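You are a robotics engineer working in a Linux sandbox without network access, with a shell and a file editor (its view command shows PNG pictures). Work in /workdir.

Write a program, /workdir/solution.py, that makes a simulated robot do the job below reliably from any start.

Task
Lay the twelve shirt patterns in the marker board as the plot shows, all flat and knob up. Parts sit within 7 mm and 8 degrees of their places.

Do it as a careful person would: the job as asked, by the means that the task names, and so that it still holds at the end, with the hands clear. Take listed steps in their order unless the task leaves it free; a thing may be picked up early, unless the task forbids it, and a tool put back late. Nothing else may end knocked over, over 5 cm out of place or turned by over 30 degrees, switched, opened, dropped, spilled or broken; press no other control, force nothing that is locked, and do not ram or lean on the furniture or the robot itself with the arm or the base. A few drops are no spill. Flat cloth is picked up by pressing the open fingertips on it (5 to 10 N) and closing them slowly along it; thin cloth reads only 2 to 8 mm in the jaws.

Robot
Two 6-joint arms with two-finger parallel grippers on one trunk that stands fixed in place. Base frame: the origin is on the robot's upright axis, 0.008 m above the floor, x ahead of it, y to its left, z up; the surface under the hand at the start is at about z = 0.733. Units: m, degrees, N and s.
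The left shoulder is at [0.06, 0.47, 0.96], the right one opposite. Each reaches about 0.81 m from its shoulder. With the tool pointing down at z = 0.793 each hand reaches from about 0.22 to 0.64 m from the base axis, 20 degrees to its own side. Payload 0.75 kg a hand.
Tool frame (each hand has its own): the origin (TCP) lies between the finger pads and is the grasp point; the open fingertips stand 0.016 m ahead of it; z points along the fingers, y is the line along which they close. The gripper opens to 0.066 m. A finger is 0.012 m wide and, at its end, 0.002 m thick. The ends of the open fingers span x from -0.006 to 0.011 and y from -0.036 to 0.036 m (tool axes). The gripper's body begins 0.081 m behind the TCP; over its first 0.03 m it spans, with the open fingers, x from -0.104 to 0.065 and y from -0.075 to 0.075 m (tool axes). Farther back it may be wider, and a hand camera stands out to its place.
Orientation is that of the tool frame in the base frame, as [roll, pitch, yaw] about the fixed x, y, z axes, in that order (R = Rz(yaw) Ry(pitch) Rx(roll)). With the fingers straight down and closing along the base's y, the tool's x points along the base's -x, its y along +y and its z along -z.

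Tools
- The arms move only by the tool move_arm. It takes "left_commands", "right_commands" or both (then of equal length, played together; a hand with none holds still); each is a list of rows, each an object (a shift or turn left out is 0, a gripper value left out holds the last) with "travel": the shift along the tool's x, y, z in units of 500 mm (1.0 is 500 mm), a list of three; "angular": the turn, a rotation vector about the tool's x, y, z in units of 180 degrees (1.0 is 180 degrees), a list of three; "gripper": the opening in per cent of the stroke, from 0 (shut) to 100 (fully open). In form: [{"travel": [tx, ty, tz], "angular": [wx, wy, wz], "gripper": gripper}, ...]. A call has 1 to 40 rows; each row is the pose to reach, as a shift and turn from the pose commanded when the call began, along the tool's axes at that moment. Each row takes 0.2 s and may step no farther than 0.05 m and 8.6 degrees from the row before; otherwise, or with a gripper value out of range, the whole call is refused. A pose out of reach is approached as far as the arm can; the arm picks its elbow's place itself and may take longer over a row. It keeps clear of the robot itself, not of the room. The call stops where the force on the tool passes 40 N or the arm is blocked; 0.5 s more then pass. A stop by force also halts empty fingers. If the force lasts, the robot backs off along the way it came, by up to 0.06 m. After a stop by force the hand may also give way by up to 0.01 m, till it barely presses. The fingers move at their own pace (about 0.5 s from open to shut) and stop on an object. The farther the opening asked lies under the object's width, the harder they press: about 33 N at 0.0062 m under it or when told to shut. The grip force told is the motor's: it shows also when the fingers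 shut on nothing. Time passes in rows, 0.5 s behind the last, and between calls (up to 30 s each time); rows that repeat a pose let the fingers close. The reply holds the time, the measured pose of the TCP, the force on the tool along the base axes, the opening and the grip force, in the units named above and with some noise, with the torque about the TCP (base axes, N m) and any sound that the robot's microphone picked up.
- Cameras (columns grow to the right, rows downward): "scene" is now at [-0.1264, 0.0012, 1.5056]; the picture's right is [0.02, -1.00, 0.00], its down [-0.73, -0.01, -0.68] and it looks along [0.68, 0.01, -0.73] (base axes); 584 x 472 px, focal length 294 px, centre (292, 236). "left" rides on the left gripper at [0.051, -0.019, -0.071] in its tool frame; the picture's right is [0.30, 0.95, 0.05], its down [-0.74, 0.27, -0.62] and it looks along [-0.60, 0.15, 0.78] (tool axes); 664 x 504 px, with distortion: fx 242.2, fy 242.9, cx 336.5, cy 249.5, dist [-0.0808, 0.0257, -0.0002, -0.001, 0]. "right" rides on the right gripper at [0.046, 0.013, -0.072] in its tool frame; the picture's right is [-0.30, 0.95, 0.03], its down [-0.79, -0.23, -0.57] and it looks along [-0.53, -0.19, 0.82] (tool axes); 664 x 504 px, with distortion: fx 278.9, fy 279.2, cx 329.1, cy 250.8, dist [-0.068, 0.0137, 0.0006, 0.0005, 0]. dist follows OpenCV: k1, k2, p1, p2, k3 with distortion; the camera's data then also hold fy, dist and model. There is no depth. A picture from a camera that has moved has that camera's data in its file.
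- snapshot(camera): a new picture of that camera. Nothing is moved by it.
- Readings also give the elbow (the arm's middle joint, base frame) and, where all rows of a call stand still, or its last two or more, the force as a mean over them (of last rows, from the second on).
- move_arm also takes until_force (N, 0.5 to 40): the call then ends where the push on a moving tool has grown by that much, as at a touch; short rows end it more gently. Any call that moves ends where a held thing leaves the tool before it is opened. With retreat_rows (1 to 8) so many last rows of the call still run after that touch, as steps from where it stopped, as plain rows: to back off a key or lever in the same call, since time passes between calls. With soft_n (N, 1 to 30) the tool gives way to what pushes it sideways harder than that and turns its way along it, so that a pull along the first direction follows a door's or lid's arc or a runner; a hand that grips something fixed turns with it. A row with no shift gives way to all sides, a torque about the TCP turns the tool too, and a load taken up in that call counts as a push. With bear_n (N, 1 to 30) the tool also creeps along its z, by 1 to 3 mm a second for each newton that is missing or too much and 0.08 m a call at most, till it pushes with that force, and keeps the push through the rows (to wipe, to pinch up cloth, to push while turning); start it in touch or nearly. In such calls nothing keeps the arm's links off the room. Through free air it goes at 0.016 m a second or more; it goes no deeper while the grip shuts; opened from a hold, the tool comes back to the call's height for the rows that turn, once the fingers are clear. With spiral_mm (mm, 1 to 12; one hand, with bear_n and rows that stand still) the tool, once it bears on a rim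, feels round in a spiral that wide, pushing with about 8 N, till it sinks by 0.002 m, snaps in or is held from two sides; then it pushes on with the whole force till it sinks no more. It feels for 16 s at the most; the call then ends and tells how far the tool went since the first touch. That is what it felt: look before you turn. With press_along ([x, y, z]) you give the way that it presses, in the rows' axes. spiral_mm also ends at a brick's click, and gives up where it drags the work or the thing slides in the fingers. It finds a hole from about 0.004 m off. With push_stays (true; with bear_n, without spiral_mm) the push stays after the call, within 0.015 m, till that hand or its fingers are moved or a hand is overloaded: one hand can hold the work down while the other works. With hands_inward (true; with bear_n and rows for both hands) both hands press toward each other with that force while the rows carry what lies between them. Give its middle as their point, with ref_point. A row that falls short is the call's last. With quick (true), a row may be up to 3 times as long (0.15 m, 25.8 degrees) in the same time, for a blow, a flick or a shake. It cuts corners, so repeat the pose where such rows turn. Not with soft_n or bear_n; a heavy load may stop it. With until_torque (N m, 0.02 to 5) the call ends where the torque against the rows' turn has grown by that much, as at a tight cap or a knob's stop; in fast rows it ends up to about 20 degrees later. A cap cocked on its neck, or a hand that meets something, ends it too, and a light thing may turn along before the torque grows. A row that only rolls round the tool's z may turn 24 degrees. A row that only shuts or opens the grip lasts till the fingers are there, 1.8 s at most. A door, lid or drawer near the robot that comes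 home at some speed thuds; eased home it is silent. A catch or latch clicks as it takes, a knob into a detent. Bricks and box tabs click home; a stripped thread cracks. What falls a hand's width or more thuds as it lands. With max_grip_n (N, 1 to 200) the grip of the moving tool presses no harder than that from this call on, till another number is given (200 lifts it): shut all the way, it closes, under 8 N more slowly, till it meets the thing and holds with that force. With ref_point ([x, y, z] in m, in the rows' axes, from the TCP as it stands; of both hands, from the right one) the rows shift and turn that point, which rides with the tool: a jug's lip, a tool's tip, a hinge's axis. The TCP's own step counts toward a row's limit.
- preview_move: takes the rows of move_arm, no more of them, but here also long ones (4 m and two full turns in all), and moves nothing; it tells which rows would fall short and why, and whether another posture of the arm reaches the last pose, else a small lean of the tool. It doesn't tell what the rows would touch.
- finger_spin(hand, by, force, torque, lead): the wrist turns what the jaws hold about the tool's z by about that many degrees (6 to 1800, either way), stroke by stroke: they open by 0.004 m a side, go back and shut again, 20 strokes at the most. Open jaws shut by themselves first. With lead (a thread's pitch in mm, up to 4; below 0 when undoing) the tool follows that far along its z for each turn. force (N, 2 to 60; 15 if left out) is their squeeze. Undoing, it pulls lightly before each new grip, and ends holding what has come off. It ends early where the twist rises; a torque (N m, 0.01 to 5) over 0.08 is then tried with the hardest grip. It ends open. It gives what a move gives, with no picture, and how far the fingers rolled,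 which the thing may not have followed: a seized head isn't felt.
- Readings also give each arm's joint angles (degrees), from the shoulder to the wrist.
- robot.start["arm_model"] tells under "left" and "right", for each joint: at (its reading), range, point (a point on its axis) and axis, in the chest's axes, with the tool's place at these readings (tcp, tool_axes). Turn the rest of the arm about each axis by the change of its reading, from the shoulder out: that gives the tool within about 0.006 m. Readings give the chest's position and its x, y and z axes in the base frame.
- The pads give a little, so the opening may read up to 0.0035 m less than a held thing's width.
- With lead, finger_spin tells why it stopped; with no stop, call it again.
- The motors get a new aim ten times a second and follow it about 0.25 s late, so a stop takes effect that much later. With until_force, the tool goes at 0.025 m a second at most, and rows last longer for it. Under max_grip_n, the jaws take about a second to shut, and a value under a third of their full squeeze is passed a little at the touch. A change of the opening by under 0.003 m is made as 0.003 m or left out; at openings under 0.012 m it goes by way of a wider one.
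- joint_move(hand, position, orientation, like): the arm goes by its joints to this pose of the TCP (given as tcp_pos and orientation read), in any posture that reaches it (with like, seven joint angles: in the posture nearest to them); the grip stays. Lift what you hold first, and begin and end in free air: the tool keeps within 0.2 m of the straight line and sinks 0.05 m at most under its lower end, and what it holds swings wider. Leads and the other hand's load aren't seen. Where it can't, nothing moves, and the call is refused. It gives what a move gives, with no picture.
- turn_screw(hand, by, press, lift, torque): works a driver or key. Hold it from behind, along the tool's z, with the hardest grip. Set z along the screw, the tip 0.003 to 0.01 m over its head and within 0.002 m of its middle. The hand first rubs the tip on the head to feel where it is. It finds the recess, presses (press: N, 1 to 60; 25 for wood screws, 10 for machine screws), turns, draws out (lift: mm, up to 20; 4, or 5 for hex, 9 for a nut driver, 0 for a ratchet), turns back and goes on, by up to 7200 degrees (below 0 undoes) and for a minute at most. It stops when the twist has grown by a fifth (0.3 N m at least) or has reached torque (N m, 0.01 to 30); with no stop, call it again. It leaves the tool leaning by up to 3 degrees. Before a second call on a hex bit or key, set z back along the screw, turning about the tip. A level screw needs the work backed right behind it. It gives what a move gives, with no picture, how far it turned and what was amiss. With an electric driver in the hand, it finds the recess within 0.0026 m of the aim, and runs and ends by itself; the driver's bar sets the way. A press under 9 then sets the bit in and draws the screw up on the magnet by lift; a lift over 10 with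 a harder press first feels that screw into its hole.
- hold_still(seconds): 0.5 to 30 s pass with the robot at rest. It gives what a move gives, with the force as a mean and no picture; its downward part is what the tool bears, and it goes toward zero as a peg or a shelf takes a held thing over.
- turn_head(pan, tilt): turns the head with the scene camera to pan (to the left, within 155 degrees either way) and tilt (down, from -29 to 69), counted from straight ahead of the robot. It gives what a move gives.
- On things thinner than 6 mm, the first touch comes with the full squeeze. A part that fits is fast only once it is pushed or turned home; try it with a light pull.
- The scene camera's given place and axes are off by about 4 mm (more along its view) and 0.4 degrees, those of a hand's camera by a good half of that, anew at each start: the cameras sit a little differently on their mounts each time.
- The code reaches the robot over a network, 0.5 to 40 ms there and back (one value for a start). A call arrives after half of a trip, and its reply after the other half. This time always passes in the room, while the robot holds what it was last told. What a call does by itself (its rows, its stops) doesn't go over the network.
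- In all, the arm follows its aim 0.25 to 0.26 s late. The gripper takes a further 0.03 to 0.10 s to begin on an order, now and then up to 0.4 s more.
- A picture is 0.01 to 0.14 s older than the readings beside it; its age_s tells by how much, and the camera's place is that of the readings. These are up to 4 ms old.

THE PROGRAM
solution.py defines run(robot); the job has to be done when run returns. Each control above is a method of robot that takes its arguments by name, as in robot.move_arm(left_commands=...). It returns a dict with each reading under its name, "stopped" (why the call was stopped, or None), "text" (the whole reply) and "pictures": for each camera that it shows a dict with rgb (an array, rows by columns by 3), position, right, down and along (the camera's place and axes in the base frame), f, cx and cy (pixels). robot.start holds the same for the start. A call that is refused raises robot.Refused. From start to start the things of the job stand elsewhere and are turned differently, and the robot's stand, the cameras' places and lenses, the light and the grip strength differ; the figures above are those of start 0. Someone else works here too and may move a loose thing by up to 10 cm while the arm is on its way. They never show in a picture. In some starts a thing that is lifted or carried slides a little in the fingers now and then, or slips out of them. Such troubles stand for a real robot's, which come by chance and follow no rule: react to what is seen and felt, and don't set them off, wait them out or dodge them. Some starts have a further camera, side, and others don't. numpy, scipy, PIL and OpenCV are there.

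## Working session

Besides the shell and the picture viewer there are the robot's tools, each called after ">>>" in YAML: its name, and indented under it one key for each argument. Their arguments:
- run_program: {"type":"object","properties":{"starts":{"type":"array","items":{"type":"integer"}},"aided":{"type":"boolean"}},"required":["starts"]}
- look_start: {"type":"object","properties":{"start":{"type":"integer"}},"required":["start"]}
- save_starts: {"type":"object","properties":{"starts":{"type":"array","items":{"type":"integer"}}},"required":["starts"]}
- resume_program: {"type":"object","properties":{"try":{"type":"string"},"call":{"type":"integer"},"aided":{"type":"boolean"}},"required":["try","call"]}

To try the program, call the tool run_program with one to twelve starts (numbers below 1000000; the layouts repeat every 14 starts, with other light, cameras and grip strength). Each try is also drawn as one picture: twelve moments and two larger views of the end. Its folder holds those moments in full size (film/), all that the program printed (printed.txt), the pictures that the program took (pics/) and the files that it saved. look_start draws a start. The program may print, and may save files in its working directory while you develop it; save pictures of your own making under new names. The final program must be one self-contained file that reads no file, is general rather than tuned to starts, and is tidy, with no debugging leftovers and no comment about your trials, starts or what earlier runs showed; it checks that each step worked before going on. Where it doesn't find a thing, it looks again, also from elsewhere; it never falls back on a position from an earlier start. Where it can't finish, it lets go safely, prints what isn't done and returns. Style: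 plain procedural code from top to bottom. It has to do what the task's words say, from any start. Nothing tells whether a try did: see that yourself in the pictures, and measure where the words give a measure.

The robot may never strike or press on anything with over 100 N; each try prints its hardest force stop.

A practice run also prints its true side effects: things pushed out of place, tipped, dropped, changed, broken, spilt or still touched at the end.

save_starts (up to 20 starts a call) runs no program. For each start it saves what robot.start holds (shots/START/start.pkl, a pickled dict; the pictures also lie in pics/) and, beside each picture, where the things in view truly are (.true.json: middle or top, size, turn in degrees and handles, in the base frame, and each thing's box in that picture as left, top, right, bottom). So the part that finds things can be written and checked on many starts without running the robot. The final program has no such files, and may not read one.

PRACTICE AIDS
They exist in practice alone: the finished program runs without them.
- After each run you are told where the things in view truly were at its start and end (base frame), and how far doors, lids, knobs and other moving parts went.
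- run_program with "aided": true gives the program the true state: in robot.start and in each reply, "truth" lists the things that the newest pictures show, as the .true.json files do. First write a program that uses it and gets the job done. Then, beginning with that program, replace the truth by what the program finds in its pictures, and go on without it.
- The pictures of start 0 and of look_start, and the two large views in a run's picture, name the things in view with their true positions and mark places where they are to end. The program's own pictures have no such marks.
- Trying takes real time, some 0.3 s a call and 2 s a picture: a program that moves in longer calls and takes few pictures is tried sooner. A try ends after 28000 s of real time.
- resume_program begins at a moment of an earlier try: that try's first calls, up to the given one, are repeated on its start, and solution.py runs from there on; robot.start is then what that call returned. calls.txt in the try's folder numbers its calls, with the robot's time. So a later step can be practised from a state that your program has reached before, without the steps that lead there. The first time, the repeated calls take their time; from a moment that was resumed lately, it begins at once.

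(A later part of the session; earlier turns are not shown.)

```bash
cd /workdir && cat src/d_fit.py src/e_find.py
```

```text
# ---------------------------------------------------------------- fitting outlines to pictures

WHITE = {}  # camera: the table's colour in its pictures


def project(shot, points):
    """The pixels of points in the camera's frame."""
    k1, k2, p1, p2 = shot.get('dist', np.zeros(4))[:4]
    x, y = np.moveaxis(points[..., :2] / np.maximum(points[..., 2:], MM), -1, 0)
    r2 = np.minimum(x * x + y * y, 4)
    radial = 1 + k1 * r2 + k2 * r2 * r2
    u = shot['f'] * (x * radial + 2 * p1 * x * y + p2 * (r2 + 2 * x * x))
    v = shot.get('fy', shot['f']) * (y * radial + 2 * p2 * x * y + p1 * (r2 + 2 * y * y))
    return np.stack([u + shot['cx'] - 0.5, v + shot['cy'] - 0.5], -1).clip(-9000, 9000)


def sample(image, pixels):
    """The image's values at a table of pixels; zero outside of it."""
    return cv2.remap(image, pixels.astype(np.float32), None, cv2.INTER_LINEAR)


def has_colour(rgb, colour):
    hue, saturation, value = np.moveaxis(cv2.cvtColor(rgb, cv2.COLOR_RGB2HSV), -1, 0)
    first, last, palest, deepest, darkest, brightest = COLOURS[colour]
    return (((hue - first) % 360 <= last - first) & (palest <= saturation) & (saturation <= deepest)
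            & (darkest * GREY < value) & (value < brightest * GREY))


def seen_at(shot, points):
    """What the picture shows at a table of points in the room, and which of them are in view."""
    seen = apply(np.linalg.inv(camera_pose(shot)), points)
    pixels = project(shot, seen)
    return sample(shot['rgb'], pixels), (sample(shot['open'], pixels) > 0.99) & (seen[..., 2] > 0.02)


def finger_sections(hand, sign):
    half = ARM[hand]['width'] / 2
    return np.array([[(x, sign * (half + y), z) for x, y in ((x0, y0), (x1, y0), (x1, y1), (x0, y1))]
                     for z, x0, x1, y0, y1 in FINGER])


def knob_points():
    ring = KNOB_RADIUS * np.array([(np.cos(a), np.sin(a)) for a in np.arange(12) * 30 * DEG])
    return np.vstack([at_height(ring, PLATE), at_height(ring, KNOB_TOP)])


def blot(mask, pixels, margin, hull=True):
    polygon = pixels.reshape(-1, 2).round().astype(np.int32)
    polygon = cv2.convexHull(polygon) if hull else polygon
    cv2.fillPoly(mask, [polygon], 0)
    cv2.polylines(mask, [polygon], True, 0, 2 * margin)


def take_picture(robot, camera):
    """A picture; "open" marks what the fingers don't hide."""
    shot = dict(robot.snapshot(camera=camera)['pictures'][camera], camera=camera)
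    shot['rgb'] = np.asarray(shot['rgb'], np.float32)
    shot['open'] = np.pad(np.ones(np.subtract(shot['rgb'].shape[:2], 10), np.float32), 5)
    if camera in ARM:
        arm = ARM[camera]
        arm['angles'] = inverse(camera, picture_pose(shot) @ np.linalg.inv(arm['mount']))
        keep = np.exp(-0.01 - length(arm['angles'] - arm['last_look']) / 0.7)
        loosen(camera + ' stray', np.sqrt(1 - keep ** 2) * np.array(FIRST_DOUBT[camera + ' stray']), keep)
        arm['last_look'] = arm['angles']
        for sign in 1, -1:
            pixels = project(shot, apply(body_to_camera(shot, camera), finger_sections(camera, sign)))
            for index in range(len(FINGER) - 1):
                blot(shot['open'], pixels[index:index + 2], 5)
    if camera not in WHITE:
        rgb, in_view = seen_at(shot, at_height(table_grid(0.01), table()))
        rgb = rgb[in_view]
        WHITE[camera] = np.median(rgb[rgb.min(1) >= np.percentile(rgb.min(1), 40)], 0)
    shot['rgb'] = shot['rgb'] * (GREY / WHITE[camera])
    return shot


def clear_view(shot, name):
    """Marks where no finger, knob or pattern is in the way of that body."""
    mask = shot['open'].copy()
    to_camera = np.linalg.inv(camera_pose(shot))
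    for other in (FOUND | {name}) & set(KIND):
        view = to_camera @ body_pose(other)
        if view[2, 3] > 0.04:
            blot(mask, project(shot, apply(view, size() * knob_points())), 3)
            if name == 'board' or (other in HELD and other != name):
                rim = along(OUTLINE[other], 4 * MM)[0]
                for z in 0, PLATE:
                    blot(mask, project(shot, apply(view, size() * at_height(rim, z))), 4, hull=False)
    return mask


def visible_rims(shot, name, view):
    """A body's outlines as seen from the camera, with the body to their left. Each is a tuple: points, their
    directions, the height of the side face that shows beside them, points of the face within, and its colour."""
    eye = np.linalg.inv(view)[:3, 3]
    if name in ARM:
        rims = []
        for sign in 1, -1:
            corners = finger_sections(name, sign)[:2].reshape(-1, 3)
            pixels = project(shot, apply(view, corners)).astype(np.float32)
            points, ways = along(corners[cv2.convexHull(pixels, clockwise=True, returnPoints=False)[:, 0]], MM)
            tip = points[:, 2] > FINGER[1, 0] + MM
            rims.append((points[tip], ways[tip], np.zeros(tip.sum()), (points + corners[4:].mean(0)) / 2, 'finger'))
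        return rims
    if name == 'board':
        outer, middle = SQUARE * (BOARD_HALF + FRAME_WIDTH), SQUARE * (BOARD_HALF + 0.6 * FRAME_WIDTH)
        faces = [(SQUARE * BOARD_HALF, WALL_TOP, 0, 0.85 * SQUARE * BOARD_HALF, 'floor'),
                 (outer, FRAME_TOP, FRAME_TOP, middle, 'wood')]
    else:
        faces = [(OUTLINE[name], PLATE, PLATE, 0.7 * OUTLINE[name], KIND[name])]
    rims = []
    for corners, z, side, within, colour in faces:
        points, ways = along(at_height(corners, z), min(np.ptp(corners, axis=0).sum() / 70, 3 * MM))
        to_eye = eye - points
        facing = np.sum(to_eye * np.cross(ways, [0, 0, 1]), 1)
        good = (to_eye[:, 2] > 0.25 * length(to_eye)) & ((side > 0) | (facing < 0.6 * to_eye[:, 2]))
        rims.append((points[good], ways[good], side * (facing[good] > 0),
                     along(at_height(within, z), 2 * MM)[0], colour))
    return rims


def find_edges(shot, pixels, normals, reach, colour, channels):
    """Looks along each normal for the place where that colour ends: how far off it is, or nan."""
    steps = np.arange(-np.ceil(reach) - 6, np.ceil(reach) + 3.1, 0.5)
    profiles = sample(shot['rgb'], pixels[:, None] + steps[:, None] * normals[:, None]) * np.float32(channels)
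    slope = 2 * length(ndimage.gaussian_filter1d(profiles, 1.3, axis=1, order=1))
    colour = colour * channels
    brighter = (profiles - colour) @ colour / (length(colour) + 1)
    tint = np.maximum(np.sum((profiles - colour) ** 2, -1) - brighter ** 2, 0)
    unlike = (brighter / (0.2 * length(colour) + 18)) ** 2 + tint / 35 ** 2
    likeness = np.exp(-np.roll(unlike, 5, 1) - 0.3 * np.roll(unlike, 9, 1).clip(0, 4))
    before, after = np.roll(slope, 1, 1), np.roll(slope, -1, 1)
    peak = (slope >= before) & (slope > after) & (slope > 4) & (np.abs(steps) <= reach)
    score = peak * likeness * slope / (slope + 15) * np.exp(-0.5 * (steps / reach) ** 2)
    best = np.arange(len(pixels)), score.argmax(1)
    fraction = 0.25 * (before - after)[best] / ((before + after - 2 * slope)[best] - 1e-6)
    return np.where(score[best] > 0.05, steps[best[1]] + fraction, np.nan)


def measure(shot, name, state, mask, reach):
    """How far the picture's edges lie outside a body's expected outline, in pixels, and how the outline moves
    with the state. Without a reach, looks as far as the estimate is uncertain."""
    views = body_to_camera(shot, name, state + np.vstack([0 * state, 1e-6 * np.eye(len(state))]))
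    view, change = views[0], (views[1:, :3] - views[0, :3]).reshape(-1, 12) / 1e-6
    offsets, jacobians, reaches = [np.zeros(0)], [np.zeros((0, len(state)))], [0]
    for points, ways, sides, within, colour in visible_rims(shot, name, view):
        everything = project(shot, apply(view, np.vstack([points, within])))
        clear, clear_within = np.split(sample(mask, everything[None])[0] > 0.99, [len(points)])
        face = sample(shot['rgb'], everything[None, len(points):])
        face = face[has_colour(face, colour) & clear_within]
        there = len(face) > 0.2 * clear_within.sum()
        if clear.sum() < 5 or clear_within.sum() < 3 or (name == 'board' and not there):
            continue
        points, ways, sides = points[clear], ways[clear], sides[clear]
        seen = apply(view, points)
        pixels = project(shot, seen)
        flow = (project(shot, seen[:, None] + 1e-5 * np.eye(3)) - pixels[:, None]) / 1e-5
        normals = np.einsum('na,nab->nb', ways @ view[:3, :3].T, flow)[:, ::-1] * [-1, 1]
        normals /= length(normals)[:, None]
        pull = np.einsum('nab,nb->na', flow, normals)
        jacobian = (pull[:, :, None] * at_height(points, 1)[:, None]).reshape(-1, 12) @ change.T
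        side_width = np.abs(pull @ view[:3, 2]) * sides
        jacobian[:, BLOCK['edge bias']] = np.transpose([np.ones(len(points)), np.minimum(side_width, 1)])
        spread = np.sqrt(np.sum(jacobian @ COVARIANCE * jacobian, 1)).mean()
        if colour == 'wood' and (reach or 3 * spread + 2) > 8:  # from afar, the ruler on the frame would mislead
            continue
        reaches.append(reach or np.clip(3 * spread + 2, 4, 50))
        channels = (1.5, 0, 0) if colour == 'floor' else (1, 1, 1)
        offsets.append(find_edges(shot, pixels, normals, reaches[-1], np.median(face, 0), channels) if there
                       else np.full(len(points), np.nan))
        jacobians.append(jacobian)
        TRACE.append((name, points, pixels, normals, offsets[-1], side_width, pull @ view[:3, :3], ways))  # DEV
    return np.concatenate(offsets), np.vstack(jacobians), max(reaches)


def fit(shot, name, needed=0.6):
    """Corrects the estimate by a body's outline if that share of it lies on edges, near where it was expected.
    Returns the share (0 if it doesn't fit), or None if the body is out of view."""
    mask = np.ones_like(shot['open']) if name in ARM else clear_view(shot, name)
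    restart('edge bias', 0, FIRST_DOUBT['edge bias'])
    step, reach, fine_rounds = np.zeros_like(MEAN), None, 0
    while fine_rounds < 2:
        TRACE.clear()  # DEV
        offsets, jacobian, reach = measure(shot, name, MEAN + step, mask, reach)
        hit = np.isfinite(offsets)
        if len(offsets) < 30:
            return None
        active = np.flatnonzero(np.abs(jacobian).max(0) > 1e-4)
        jacobian, prior = jacobian[hit][:, active], COVARIANCE[np.ix_(active, active)]
        misses = offsets[hit]
        wanted = misses + jacobian @ step[active]
        for width in reach * np.array([0.6, 0.4, 0.25, 0.2]):
            weights = 30 / max(len(misses), 30) / (0.6 * width) ** 2 / (1 + (misses / width) ** 2) ** 2
            information = jacobian.T * weights @ jacobian
            damping = np.linalg.inv(np.eye(len(active)) + information @ prior)
            force = damping @ (jacobian.T * weights @ wanted)
            step = COVARIANCE[:, active] @ force
            misses = wanted - jacobian @ step[active]
        fine_rounds += reach <= 4
        reach = max(3, 0.6 * reach)
    share = np.sum(np.abs(misses) < 1.3) / len(offsets)
    FITS.append((name, share, force @ prior @ force, len(offsets), list(TRACE), step[BLOCK['edge bias']]))  # DEV
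    if share < needed or force @ prior @ force > 40:
        return 0
    MEAN[:] += step
    COVARIANCE[:] -= COVARIANCE[:, active] @ damping @ information @ COVARIANCE[active]
    COVARIANCE[:] = (COVARIANCE + COVARIANCE.T) / 2
    return share
TRACE, FITS = [], []  # DEV


# ---------------------------------------------------------------- finding things

def blobs(mask):
    """The outlines of a mask's patches, the largest first."""
    mask = cv2.morphologyEx(mask.astype(np.uint8), cv2.MORPH_OPEN, np.ones((3, 3)))
    return sorted(cv2.findContours(mask, cv2.RETR_EXTERNAL, cv2.CHAIN_APPROX_NONE)[0], key=cv2.contourArea)[::-1]


def edge_field(rgb):
    """Edge strength from 0 to 1 as complex numbers, at twice the angle of the edge."""
    gradient = (ndimage.gaussian_filter(rgb, (1.2, 1.2, 0), order=(0, 1, 0))
                + 1j * ndimage.gaussian_filter(rgb, (1.2, 1.2, 0), order=(1, 0, 0)))
    return -np.sum(gradient ** 2, -1) / (np.sum(np.abs(gradient) ** 2, -1) + 4 ** 2)


def best_match(field, name, spots, yaws, knob_shift=(0, 0)):
    """Where in a plan view of one pixel per nominal mm the pattern lies best: score, knob's pixel and yaw."""
    def agreement(points, ways):
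        columns, rows = np.moveaxis((spots[:, None] + points).round().astype(int), -1, 0)
        values = field[rows.clip(0, field.shape[0] - 1), columns.clip(0, field.shape[1] - 1)]
        return (values @ (ways @ [1, -1j]) ** 2).real / len(points)

    spots = spots.reshape(-1, 2)
    ring, ring_ways = along(knob_points()[:12, :2] / MM, 9)
    points, ways = along(OUTLINE[name] / MM, np.ptp(OUTLINE[name], axis=0).sum() / MM / 40)
    scores = np.array([agreement(points @ turn.T, ways @ turn.T) for turn in turned(yaws)[:, :2, :2]])
    scores = 0.8 * scores + 0.2 * agreement(ring + knob_shift, ring_ways)
    yaw, spot = np.unravel_index(scores.argmax(), scores.shape)
    return scores.max(), spots[spot], yaws[yaw]


def find_board(shot):
    points = table_grid(2 * MM)
    rgb, in_view = seen_at(shot, at_height(points, table() + WALL_TOP))
    for blob in blobs(has_colour(rgb, 'floor') & in_view)[:3]:
        centre, sides, angle = cv2.minAreaRect(blob)
        if np.allclose(np.sort(sides) * MM, np.sort(BOARD_HALF), rtol=0.2):
            yaw = ((angle + 45) % 90 - 135) * DEG
            set_pose('board', turned(yaw, [*(points[0, 0] + 2 * MM * np.array(centre)), table()]), doubt(12, 3))
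            if fit(shot, 'board', 0.5):
                return True
    return False


def match_near(shot, name, patch):
    """The pattern's best pose with its knob close to a patch of points, and how well it matches there."""
    eye, step = camera_pose(shot)[:3, 3], MM * size()
    ground = ground_under(patch.mean(0))
    patch = onto_level(eye, patch, ground + (0.7 * KNOB_TOP if KIND[name] == 'yoke' else PLATE))
    middle = patch.mean(0)
    window = middle + step * grid(np.arange(-135, 136), np.arange(-135, 136))
    rgb, in_view = seen_at(shot, at_height(window, ground + PLATE))
    field = edge_field(rgb) * in_view
    knob_shift = (onto_level(eye, np.r_[middle, ground + KNOB_TOP * size()], ground + PLATE) - middle) / step
    hull = cv2.convexHull(np.float32((patch - window[0, 0]) / step))
    spots = np.array([(x, y) for x in range(87, 184, 2) for y in range(87, 184, 2)
                      if cv2.pointPolygonTest(hull, (x, y), True) > -10])
    _, spot, yaw = best_match(field, name, spots, np.arange(0, 360, 3) * DEG, knob_shift)
    span = np.arange(-2, 2.1, 0.5)
    score, spot, yaw = best_match(field, name, spot + grid(span, span), yaw + span * DEG, knob_shift)
    return score, turned(yaw, [*(window[0, 0] + spot * step), ground])


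def find_pattern(shot, name):
    """Seeks a pattern anywhere in the picture: by its colour, or by its knob if it is as white as the table."""
    points, level, eye = table_grid(2 * MM), table() + PLATE, camera_pose(shot)[:3, 3]
    if 'plan' not in shot:
        shot['plan'] = seen_at(shot, at_height(points, level))
    rgb, in_view = shot['plan']
    by_knob = KIND[name] == 'yoke'
    mask = has_colour(rgb, 'brass' if by_knob else KIND[name]) & in_view
    mask = (mask & (length(points - eye[:2]) < 1.7 * (eye[2] - level))).astype(np.uint8)
    for other in FOUND - {name}:
        if by_knob or KIND[other] == KIND[name]:
            rim = onto_level(eye, apply(body_pose(other), size() * at_height(OUTLINE[other], PLATE)), level)
            blot(mask, (rim - points[0, 0]) / (2 * MM), 1, hull=False)
    area = 180 if by_knob else cv2.contourArea(np.float32(OUTLINE[name] / MM))
    matches = [match_near(shot, name, at_height(points[0, 0] + 2 * MM * blob[:, 0], level))
               for blob in blobs(mask) if (0.08 if by_knob else 0.2) < 4 * cv2.contourArea(blob) / area < 2.5]
    score, pose = max(matches, key=lambda match: match[0], default=(0, None))
    FINDS.append((name, score, pose))  # DEV
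    FOUND.discard(name)
    if score > 0.48:
        set_pose(name, pose, doubt(3, 5))
        if fit(shot, name, 0.72):
            FOUND.add(name)
    return name in FOUND
FINDS = []  # DEV


def onto_level(eye, points, z):
    """Where the rays from the eye through the points meet that height."""
    return eye[:2] + (points - eye)[..., :2] * (z - eye[2]) / (points - eye)[..., 2:]


def in_board(points):
    """Points of the room in the board's nominal drawing."""
    board = body_pose('board')
    return (points[..., :2] - board[:2, 3]) @ board[:2, :2] / size()


def ground_under(point):
    return table() + FLOOR * size() * np.all(np.abs(in_board(point)) < BOARD_HALF, -1)


def find_plot(shot):
    """Points in line with the plot's corners, counter-clockwise from its lower left, or None."""
    wall = np.roll(at_height(grid(np.arange(0.6, -0.6, -MM), np.arange(0.55, 1.2, MM)), 0.8), 1, -1)
    rgb, in_view = seen_at(shot, wall)
    for blob in blobs((np.ptp(rgb, axis=-1) > 0.22 * rgb.max(-1)) & in_view)[:4]:
        within = cv2.fillPoly(np.zeros(in_view.shape, np.uint8), [blob], 1) > 0
        hull = cv2.convexHull(blob)
        corners = cv2.approxPolyDP(hull, 0.04 * cv2.arcLength(hull, True), True)[:, 0]
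        shares = [has_colour(rgb[within][None], kind).mean() for kind in ('back', 'sleeve', 'left front')]
        if len(corners) != 4 or min(shares) < 0.05:
            continue
        corners = np.roll(corners, -corners.sum(1).argmin(), 0)
        lines = []
        for start, end in zip(corners, np.roll(corners, -1, 0)):
            outward = (end - start)[::-1] * [1, -1]
            band = start + grid(np.linspace(-0.03, 0.04, 81), np.linspace(0.05, 0.95, 40)) @ [outward, end - start]
            whiter = ndimage.gaussian_filter1d(sample(rgb.min(-1), band), 3, order=1)
            dx, dy, x, y = cv2.fitLine(band[np.arange(40), whiter.argmax(1)], cv2.DIST_L1, 0, 0.01, 0.001).ravel()
            lines.append(np.cross([x, y, 1], [dx, dy, 0]))
        crossings = np.cross(np.roll(lines, 1, 0), lines)
        return wall[0, 0] + crossings[:, :2] / crossings[:, 2:] @ [[0, -MM, 0], [0, 0, MM]]
    return None


def read_plot(shot):
    """Each pattern's place as a pose in the board's nominal drawing, or None if the picture doesn't show them all."""
    corners = find_plot(shot)
    if corners is None:
        return None
    half = (BOARD_HALF / MM + 5).round()
    sheet = grid(np.arange(-half[0], half[0] + 1), np.arange(-half[1], half[1] + 1))
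    warp = cv2.getPerspectiveTransform(np.float32(SQUARE * BOARD_HALF / MM), np.float32(corners[:, 1:]))
    points = np.roll(at_height(cv2.perspectiveTransform(sheet, warp), corners[0, 0]), 1, -1)
    rgb = seen_at(shot, points)[0]
    PLOTS.append(rgb)  # DEV
    field, free, places = edge_field(rgb), np.ones(sheet.shape[:2], np.uint8), {}
    for name in KIND:
        spots = 2 * np.argwhere(free[::2, ::2])[:, ::-1]
        _, spot, yaw = best_match(field, name, spots, np.arange(4) * 90 * DEG)
        span = np.arange(-2, 2.1, 0.25)
        score, spot, yaw = best_match(field, name, spot + grid(span, span), np.array([yaw]))
        FINDS.append((name, score, spot))  # DEV
        if score < 0.5:
            return None
        places[name] = turned(yaw, [*((spot - half) * MM), FLOOR])
        blot(free, apply(places[name], at_height(OUTLINE[name], 0))[:, :2] / MM + half, 1, hull=False)
    return places
PLOTS = []  # DEV
```

```bash
cd /workdir && cat src/f_plan.py src/g_move.py
```

```text
# ---------------------------------------------------------------- planning

DECK = np.array([0.19, 0.56, 0.83])  # how far the robot's own deck extends ahead, sideways and up
CARD = {}                            # the plot's pose and its width and height
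PLACES = {}                          # pattern: its pose in the board's nominal drawing
PAD = np.array([2.5, 0, 9]) * MM     # the point between the fingers that goes onto a knob's axis
GRIPPER = np.array([(x, y, z) for x, z in ((-0.104, -0.09), (0.065, -0.081), (-0.104, -0.14), (0.08, -0.14))
                    for y in (-0.075, 0, 0.075)] + [(0.07, 0, -0.062)])
FINGER_BACKS = np.array([(x, y, 0.003) for x in (-0.005, 0.009) for y in (-0.018, 0.018)])
YAWS = np.arange(24) * 15 * DEG
LEANS = np.array([-42, -36, -29, -20, -10, 0, 12, 22, 30, 36, 41]) * DEG
REGRIP_COST = 4


def pointing(yaw, lean, point):
    """The tool pose that has that point of the tool at the origin, and leans toward the yaw from straight down."""
    return turned(yaw) @ frame(turn=np.multiply.outer(np.pi - lean, [0, 1, 0])) @ frame(-np.asarray(point))


def grasps():
    """Tool poses on a knob in its pattern's frame, by lean and yaw. The fingertips stay just above the plate."""
    poses = pointing(YAWS, LEANS[:, None], PAD)
    tips = apply(poses, np.array([(x, 0, FINGER[0, 0]) for x in FINGER[0, 1:3]]))
    poses[..., 2, 3] += PLATE * size() + 3 * MM - tips[..., 2].min(-1)
    return poses


def room(points):
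    """How far points are from the robot's deck and from the card with the plot."""
    distance = (np.abs(points) - DECK).max(-1)
    if CARD:
        x, y, z = np.moveaxis(apply(np.linalg.inv(CARD['pose']), points), -1, 0)
        outside = [-0.02 - x, x - 1.5 * CARD['width'], y - 1.2 * CARD['height'], z - 0.01, -0.15 - z]
        distance = np.minimum(distance, np.max(outside, 0))
    return distance


def strain(hand, poses, name=None):
    """How awkward tool poses are: about 1 near a joint's limit or an obstacle, and steeply more beyond."""
    offsets = MEAN[BLOCK[hand + ' offset']]
    _, shoulder, elbow, twist, wrist, roll = np.moveaxis(inverse(hand, poses) - offsets, -1, 0) / DEG
    body = apply(poses, GRIPPER)
    beneath = table() + FRAME_TOP * np.all(np.abs(in_board(body)) < BOARD_HALF + 0.05, -1)
    margins = [(67.5 - shoulder) / 3, (elbow - 33) / 6, (160 - elbow) / 6, (110 - np.abs(twist)) / 10,
               (wrist - 14) / 5, (120 - wrist) / 4, (168 - np.abs(roll)) / 6, (room(body).min(-1) - 0.005) / 0.01]
    crowding = 0
    for other in FOUND - {name}:
        knob = body_pose(other)[:3, 3]
        beneath = np.maximum(beneath, (knob[2] + KNOB_TOP) * (length(body[..., :2] - knob[:2]) < 0.05))
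        crowding += 2 * np.exp(-(length(apply(poses, FINGER_BACKS)[..., :2] - knob[:2]).min(-1) / 0.011) ** 2)
    margins = np.array(margins + [((body[..., 2] - beneath).min(-1) - 0.01) / 0.006])
    return crowding + np.where(margins > 0, np.exp(-np.abs(margins)), 1 - 30 * margins).sum(0)


def clearance_map(corner, extent, spacing, free, taken):
    """A function that tells how far points lie within the free outlines and outside the taken ones."""
    mask = np.zeros(np.round(np.divide(extent, spacing)).astype(int)[::-1], np.uint8)
    for value, outlines in (1, free), (0, taken):
        for outline in outlines:
            cv2.fillPoly(mask, [np.int32(16 * (outline[:, :2] - corner) / spacing)], value, shift=4)
    distance = spacing * (cv2.distanceTransform(mask, cv2.DIST_L2, 5) - cv2.distanceTransform(1 - mask, cv2.DIST_L2, 5))
    return lambda points: ndimage.map_coordinates(distance.T, np.moveaxis(points[..., :2] - corner, -1, 0) / spacing,
                                                  order=0, mode='nearest')


def footprint(name, pose=None):
    return apply(body_pose(name) if pose is None else pose, size() * at_height(OUTLINE[name], 0))


def free_ground(name):
    """Tells how far points are from the board's frame and brackets and from the other patterns."""
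    inner, outer = SQUARE * BOARD_HALF, SQUARE * (BOARD_HALF + FRAME_WIDTH + [0, 0.03])
    bars = [np.array([inner[k - 1], outer[k - 1], outer[k], inner[k]]) for k in range(4)]
    taken = [apply(body_pose('board'), size() * at_height(bar, 0)) for bar in bars]
    return clearance_map((0.1, -0.8), (0.8, 1.6), MM, [(0.5, 0) + SQUARE * (0.39, 0.79)],
                         taken + [footprint(other) for other in FOUND - {name}])


def resting_spots(name):
    """Spots in and beside the board where the pattern can be put down for a new grip, and at which yaws."""
    points = grid(np.arange(0.27, 0.55, 0.025), np.arange(-0.33, 0.34, 0.03)).reshape(-1, 2)
    spots = frame(np.c_[points, ground_under(points)])
    rim = size() * at_height(np.vstack([OUTLINE[name], along(OUTLINE[name], 0.012)[0], 0.5 * OUTLINE[name]]), 0)
    rims = apply(spots[:, None] @ turned(YAWS), rim)
    free = (free_ground(name)(rims).min(-1) > 0.012) & (room(rims).min(-1) > 0.02)
    return spots[free.any(1)], free[free.any(1)]


def grasp_costs(name, poses):
    """The cost of each grasp on the pattern at those poses, by hand, lean and yaw. A forward lean costs most:
    it brings the camera down, to where it sees the outlines poorly."""
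    tools = poses[..., None, None, :, :] @ grasps()
    leaning = np.where(LEANS > 0, 1.2, 0.5) * (LEANS / (30 * DEG)) ** 2
    return np.stack([strain(hand, tools, name) + leaning[:, None] for hand in ARM], -3)


def from_board(place):
    """A pose in the board's nominal drawing as a pose in the room."""
    return body_pose('board') @ turned(yaw_of(place), size() * place[:3, 3])


def plan_move(name, failed):
    """The hand and grasp for the pattern's next move, and where to put it down if one grasp can't take it
    to its place. Grasps near those that failed count as awkward."""
    at_start, at_place = grasp_costs(name, np.array([body_pose(name), from_board(PLACES[name])]))
    for hand, tool in failed:
        apart = length(apply(body_pose(name) @ grasps(), GRIPPER) - apply(tool, GRIPPER)).mean(-1)
        at_start[list(ARM).index(hand)] += 2 * np.exp(-(apart / 0.05) ** 2)
    if KIND[name] == 'cuff':  # the same either way round
        at_place = np.minimum(at_place, np.roll(at_place, len(YAWS) // 2, -1))
    onward = at_place
    spots, free = resting_spots(name)
    if (at_start + at_place).min() > REGRIP_COST and len(spots):
        unturned = grasp_costs(name, spots)
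        at_rest = np.stack([np.roll(unturned, -k, -1) for k in range(len(YAWS))], 1)
        at_rest[~free] = np.inf
        for _ in range(2):
            by_rest = at_rest + REGRIP_COST + (at_rest + onward).min((2, 3, 4), keepdims=True)
            onward = np.minimum(at_place, by_rest.min((0, 1)))
    choice = np.unravel_index((at_start + onward).argmin(), onward.shape)
    rest = None
    if onward[choice] < at_place[choice]:
        spot, yaw = np.unravel_index(by_rest[(..., *choice)].argmin(), free.shape)
        rest = spots[spot] @ turned(YAWS[yaw])
    note('plan', name, list(ARM)[choice[0]], round(LEANS[choice[1]] / DEG), choice[2] * 15, at_start[choice], onward[choice], None if rest is None else rest[:2, 3])  # DEV
    return list(ARM)[choice[0]], grasps()[choice[1:]], rest


def packing(name):
    """Two poses close to the pattern's place: where it has most room to come down between the walls and the
    patterns that are there, and where it then leaves most room for those still to come."""
    laid = [other for other in FOUND - {name} if np.all(np.abs(in_board(body_pose(other)[:3, 3])) < BOARD_HALF)]
    area = -BOARD_HALF - 0.015, 2 * BOARD_HALF + 0.03, 0.2 * MM
    present = clearance_map(*area, [SQUARE * BOARD_HALF], [in_board(footprint(other)) for other in laid])
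    coming = clearance_map(*area, [SQUARE], [apply(PLACES[other], at_height(OUTLINE[other], 0))
                                             for other in set(KIND) - {name, *laid}])
    shifts = grid(np.arange(-4.5, 4.6, 0.3), np.arange(-4.5, 4.6, 0.3)) * MM
    shifts = at_height(shifts[length(shifts) < 4.3 * MM], 0)
    poses = (frame(shifts) @ PLACES[name] @ turned(np.arange(-2, 2.1, 0.5)[:, None] * DEG)).reshape(-1, 4, 4)
    rim = at_height(np.vstack([OUTLINE[name], along(OUTLINE[name], 2 * MM)[0]]), 0)
    rims = apply(poses, rim)
    gaps = present(rims).min(1) / MM
    astray = length(rims - apply(PLACES[name], rim)).max(1) / MM
    askew = np.abs(wrapped(yaw_of(poses) - yaw_of(PLACES[name]))) / DEG
    entry = np.argmax(np.minimum(gaps, 4) - 0.1 * astray - 0.2 * askew
                      - 0.02 * np.exp(-present(rims) / (2 * MM)).sum(1))
    in_the_way = np.exp(-coming(rims).clip(0, 0.03) / (3 * MM)).sum(1)
    way = length(rims - rims[entry]).max(1) / MM
    final = np.argmin(in_the_way + 0.1 * way + 2 * askew + 1000 * np.maximum(0.4 - gaps, 0))
    note('pack', gaps[entry], (poses[entry] - PLACES[name])[:2, 3] / MM, (poses[final] - PLACES[name])[:2, 3] / MM, askew[[entry, final]])  # DEV
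    return poses[entry], poses[final]


def route(hand, start, goal):
    """Tool poses from start to goal, on the curve and with the way round that strain the arm least."""
    share = np.linspace(0, 1, 25)
    unturned = turned(-heading(start)) @ frame(-start[:3, 3]) @ start
    tilting = unturned @ frame(turn=np.outer(share, turn_of(unturned.T @ turned(-heading(goal)) @ goal)))
    straight = start[:3, 3] + np.outer(share, goal[:3, 3] - start[:3, 3])
    inward = np.outer(4 * share * (1 - share), ([0.42, 0.25 * SIDES[hand], 0] - straight[12]) * [1, 1, 0])
    swing, name, routes = wrapped(heading(goal) - heading(start)), next(iter(HELD), None), []
    for turn in swing, swing - np.copysign(2 * np.pi, swing):
        for bulge in 0, 0.5, 1, 1.5:
            for progress in share, share ** 2, 1 - (1 - share) ** 2:
                poses = turned(heading(start) + turn * progress, straight + bulge * inward) @ tilting
                cost = strain(hand, poses, name).mean() + 0.03 * abs(turn) + 0.1 * bulge
                if name:
                    cost += np.exp(-room(footprint(name, poses @ in_hand(name))).min(1) / 0.008).mean()
                routes.append((cost, poses))
    note('route', min(r[0] for r in routes), quiet=min(r[0] for r in routes) < 1)  # DEV
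    return min(routes, key=lambda candidate: candidate[0])[1][1:]


def heading(tool):
    """The yaw of a tool that points downward."""
    return np.arctan2(-tool[0, 1], tool[1, 1])


def in_hand(name):
    return np.linalg.inv(tool_pose(HELD[name][0])) @ body_pose(name)


# ---------------------------------------------------------------- moving

SAG = np.array([0, 0.147, 0.14, 0.4, 0.4, 0]) * DEG           # how far the soft joints yield to 1 N m
STICTION = np.array([0.15, 0.1, 0.15, 0.2, 0.2, 0.2]) * DEG   # how far short they stop, without load
TRAVEL_HEIGHT = 0.075                                         # of the TCP above the table, at least
WIDE, AROUND_KNOB, OFF_KNOB, SHUT = 100, 38, 28, 0            # openings in per cent


def between(start, goal, shift, turn):
    """Poses in even steps from start to goal, none longer than that shift and turn."""
    change = np.linalg.inv(start) @ goal
    count = int(max(length(change[:3, 3]) / shift, length(turn_of(change)) / turn)) + 1
    share = np.arange(1, count + 1)[:, None] / count
    return list(start @ frame(share * change[:3, 3], share * turn_of(change)))


def play(robot, hand, commands, opening=None):
    """Sends commanded poses as rows. Returns whether the arm got through them."""
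    arm = ARM[hand]
    for first in range(0, len(commands), 40):
        batch = commands[first:first + 40]
        rows = [{'travel': (change[:3, 3] / 0.5).tolist(), 'angular': (turn_of(change) / np.pi).tolist()}
                for change in np.linalg.inv(arm['command']) @ batch]
        if opening is not None:
            rows[0]['gripper'] = opening
        reply = robot.move_arm(**{hand + '_commands': rows})
        note_readings(reply)
        arm['command'] = batch[-1]
        if reply['stopped'] or any('out of reach' in key for key in reply):
            note('STOP', reply['stopped'], [k for k in reply if 'reach' in k])  # DEV
            arm.update(command=forward(hand, arm['angles'] + lag(hand, arm['angles'], 0)), adrift=True)
            return False
    return True


def jump(robot, hand, pose):
    """Goes to a pose as the arm reads it; from then on the commanded pose is known exactly."""
    orientation = Rotation.from_matrix(pose[:3, :3]).as_euler('xyz', degrees=True)
    posture = np.insert(inverse(hand, pose) / DEG, 2, 0)
    try:
        note_readings(robot.joint_move(hand=hand, position=pose[:3, 3].tolist(), orientation=orientation.tolist(),
                                       like=posture.tolist()))
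        ARM[hand].update(command=pose, adrift=False)
    except robot.Refused as refusal:
        print('The %s arm could not be set anew: %s' % (hand, refusal))


def lag(hand, angles, ways):
    """How far the command has to lie beyond those angles for joints that reach them moving those ways."""
    torque = gravity_torque(hand, angles)
    bias, friction = ARM[hand]['extra_lag']
    return bias - SAG * torque + ways * (STICTION + 0.1 * DEG * np.abs(torque) + friction)


def drive(robot, hand, poses, opening=None, free=True):
    """Takes the tool through true poses. In free air, what the joints miss at the end is allowed for next time."""
    arm = ARM[hand]
    angles, commands = arm['angles'], [arm['command']]
    for pose in poses:
        true_angles = inverse(hand, pose @ np.linalg.inv(block_frame(hand + ' stray', MEAN)))
        before, angles = angles, true_angles - joint_error(hand, true_angles - joint_error(hand, true_angles))
        ways = np.clip((angles - before) / (0.05 * DEG), -1, 1)
        commands += between(commands[-1], forward(hand, angles + lag(hand, angles, ways)), 0.04, 8 * DEG)
    done = play(robot, hand, commands[1:] + commands[-1:], opening)
    note('miss', (angles - arm['angles']) / DEG, (angles - before) / DEG, len(poses), free, quiet=True)  # DEV
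    if done and free:
        miss = np.clip(angles - arm['angles'], -0.5 * DEG, 0.5 * DEG)
        arm['extra_lag'] = np.clip(arm['extra_lag'] + 0.2 * miss * [np.abs(ways), ways], -0.8 * DEG, 0.8 * DEG)
    return done


def move(robot, hand, goal, opening=None, free=True):
    return drive(robot, hand, between(tool_pose(hand), goal, 0.012, 5 * DEG), opening, free)


def settle(robot, hand, goal, points, tolerance, free=True):
    """Moves until those points of the tool are that close to where the goal has them; asks less with each try."""
    for attempt in range(12 if free else 4):
        error = length(apply(goal, points) - apply(tool_pose(hand), points)).max()
        if error < tolerance * (1 + 0.08 * attempt):
            note('settled', attempt, error / MM, quiet=True)  # DEV
            return True
        if not move(robot, hand, goal, free=free):
            break
    note('unsettled', error / MM, free)  # DEV
    return False


def set_opening(robot, hand, opening):
    play(robot, hand, [ARM[hand]['command']] * 3, opening)


def clear_above(pose):
    return raised(pose, max(0, table() + TRAVEL_HEIGHT - pose[2, 3]))


def travel(robot, hand, goal, opening=None):
    """Rises clear of the knobs and goes to the goal, or to above it if it lies lower."""
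    if tool_pose(hand)[2, 3] < table() + TRAVEL_HEIGHT - 0.005:
        move(robot, hand, clear_above(tool_pose(hand)))
    if ARM[hand]['adrift']:
        jump(robot, hand, raised(forward(hand, ARM[hand]['angles']), 0.02))
    return drive(robot, hand, route(hand, clear_above(tool_pose(hand)), clear_above(goal)), opening)


def parking_pose(hand):
    return frame((0.3, 0.55 * SIDES[hand], 1.05)) @ pointing(0, 0, (0, 0, 0))


def park(robot, hand):
    if length(tool_pose(hand)[:3, 3] - parking_pose(hand)[:3, 3]) > 0.06:
        travel(robot, hand, parking_pose(hand))


def make_way(robot, hand):
    """Parks the other arm."""
    park(robot, 'right' if hand == 'left' else 'left')
```

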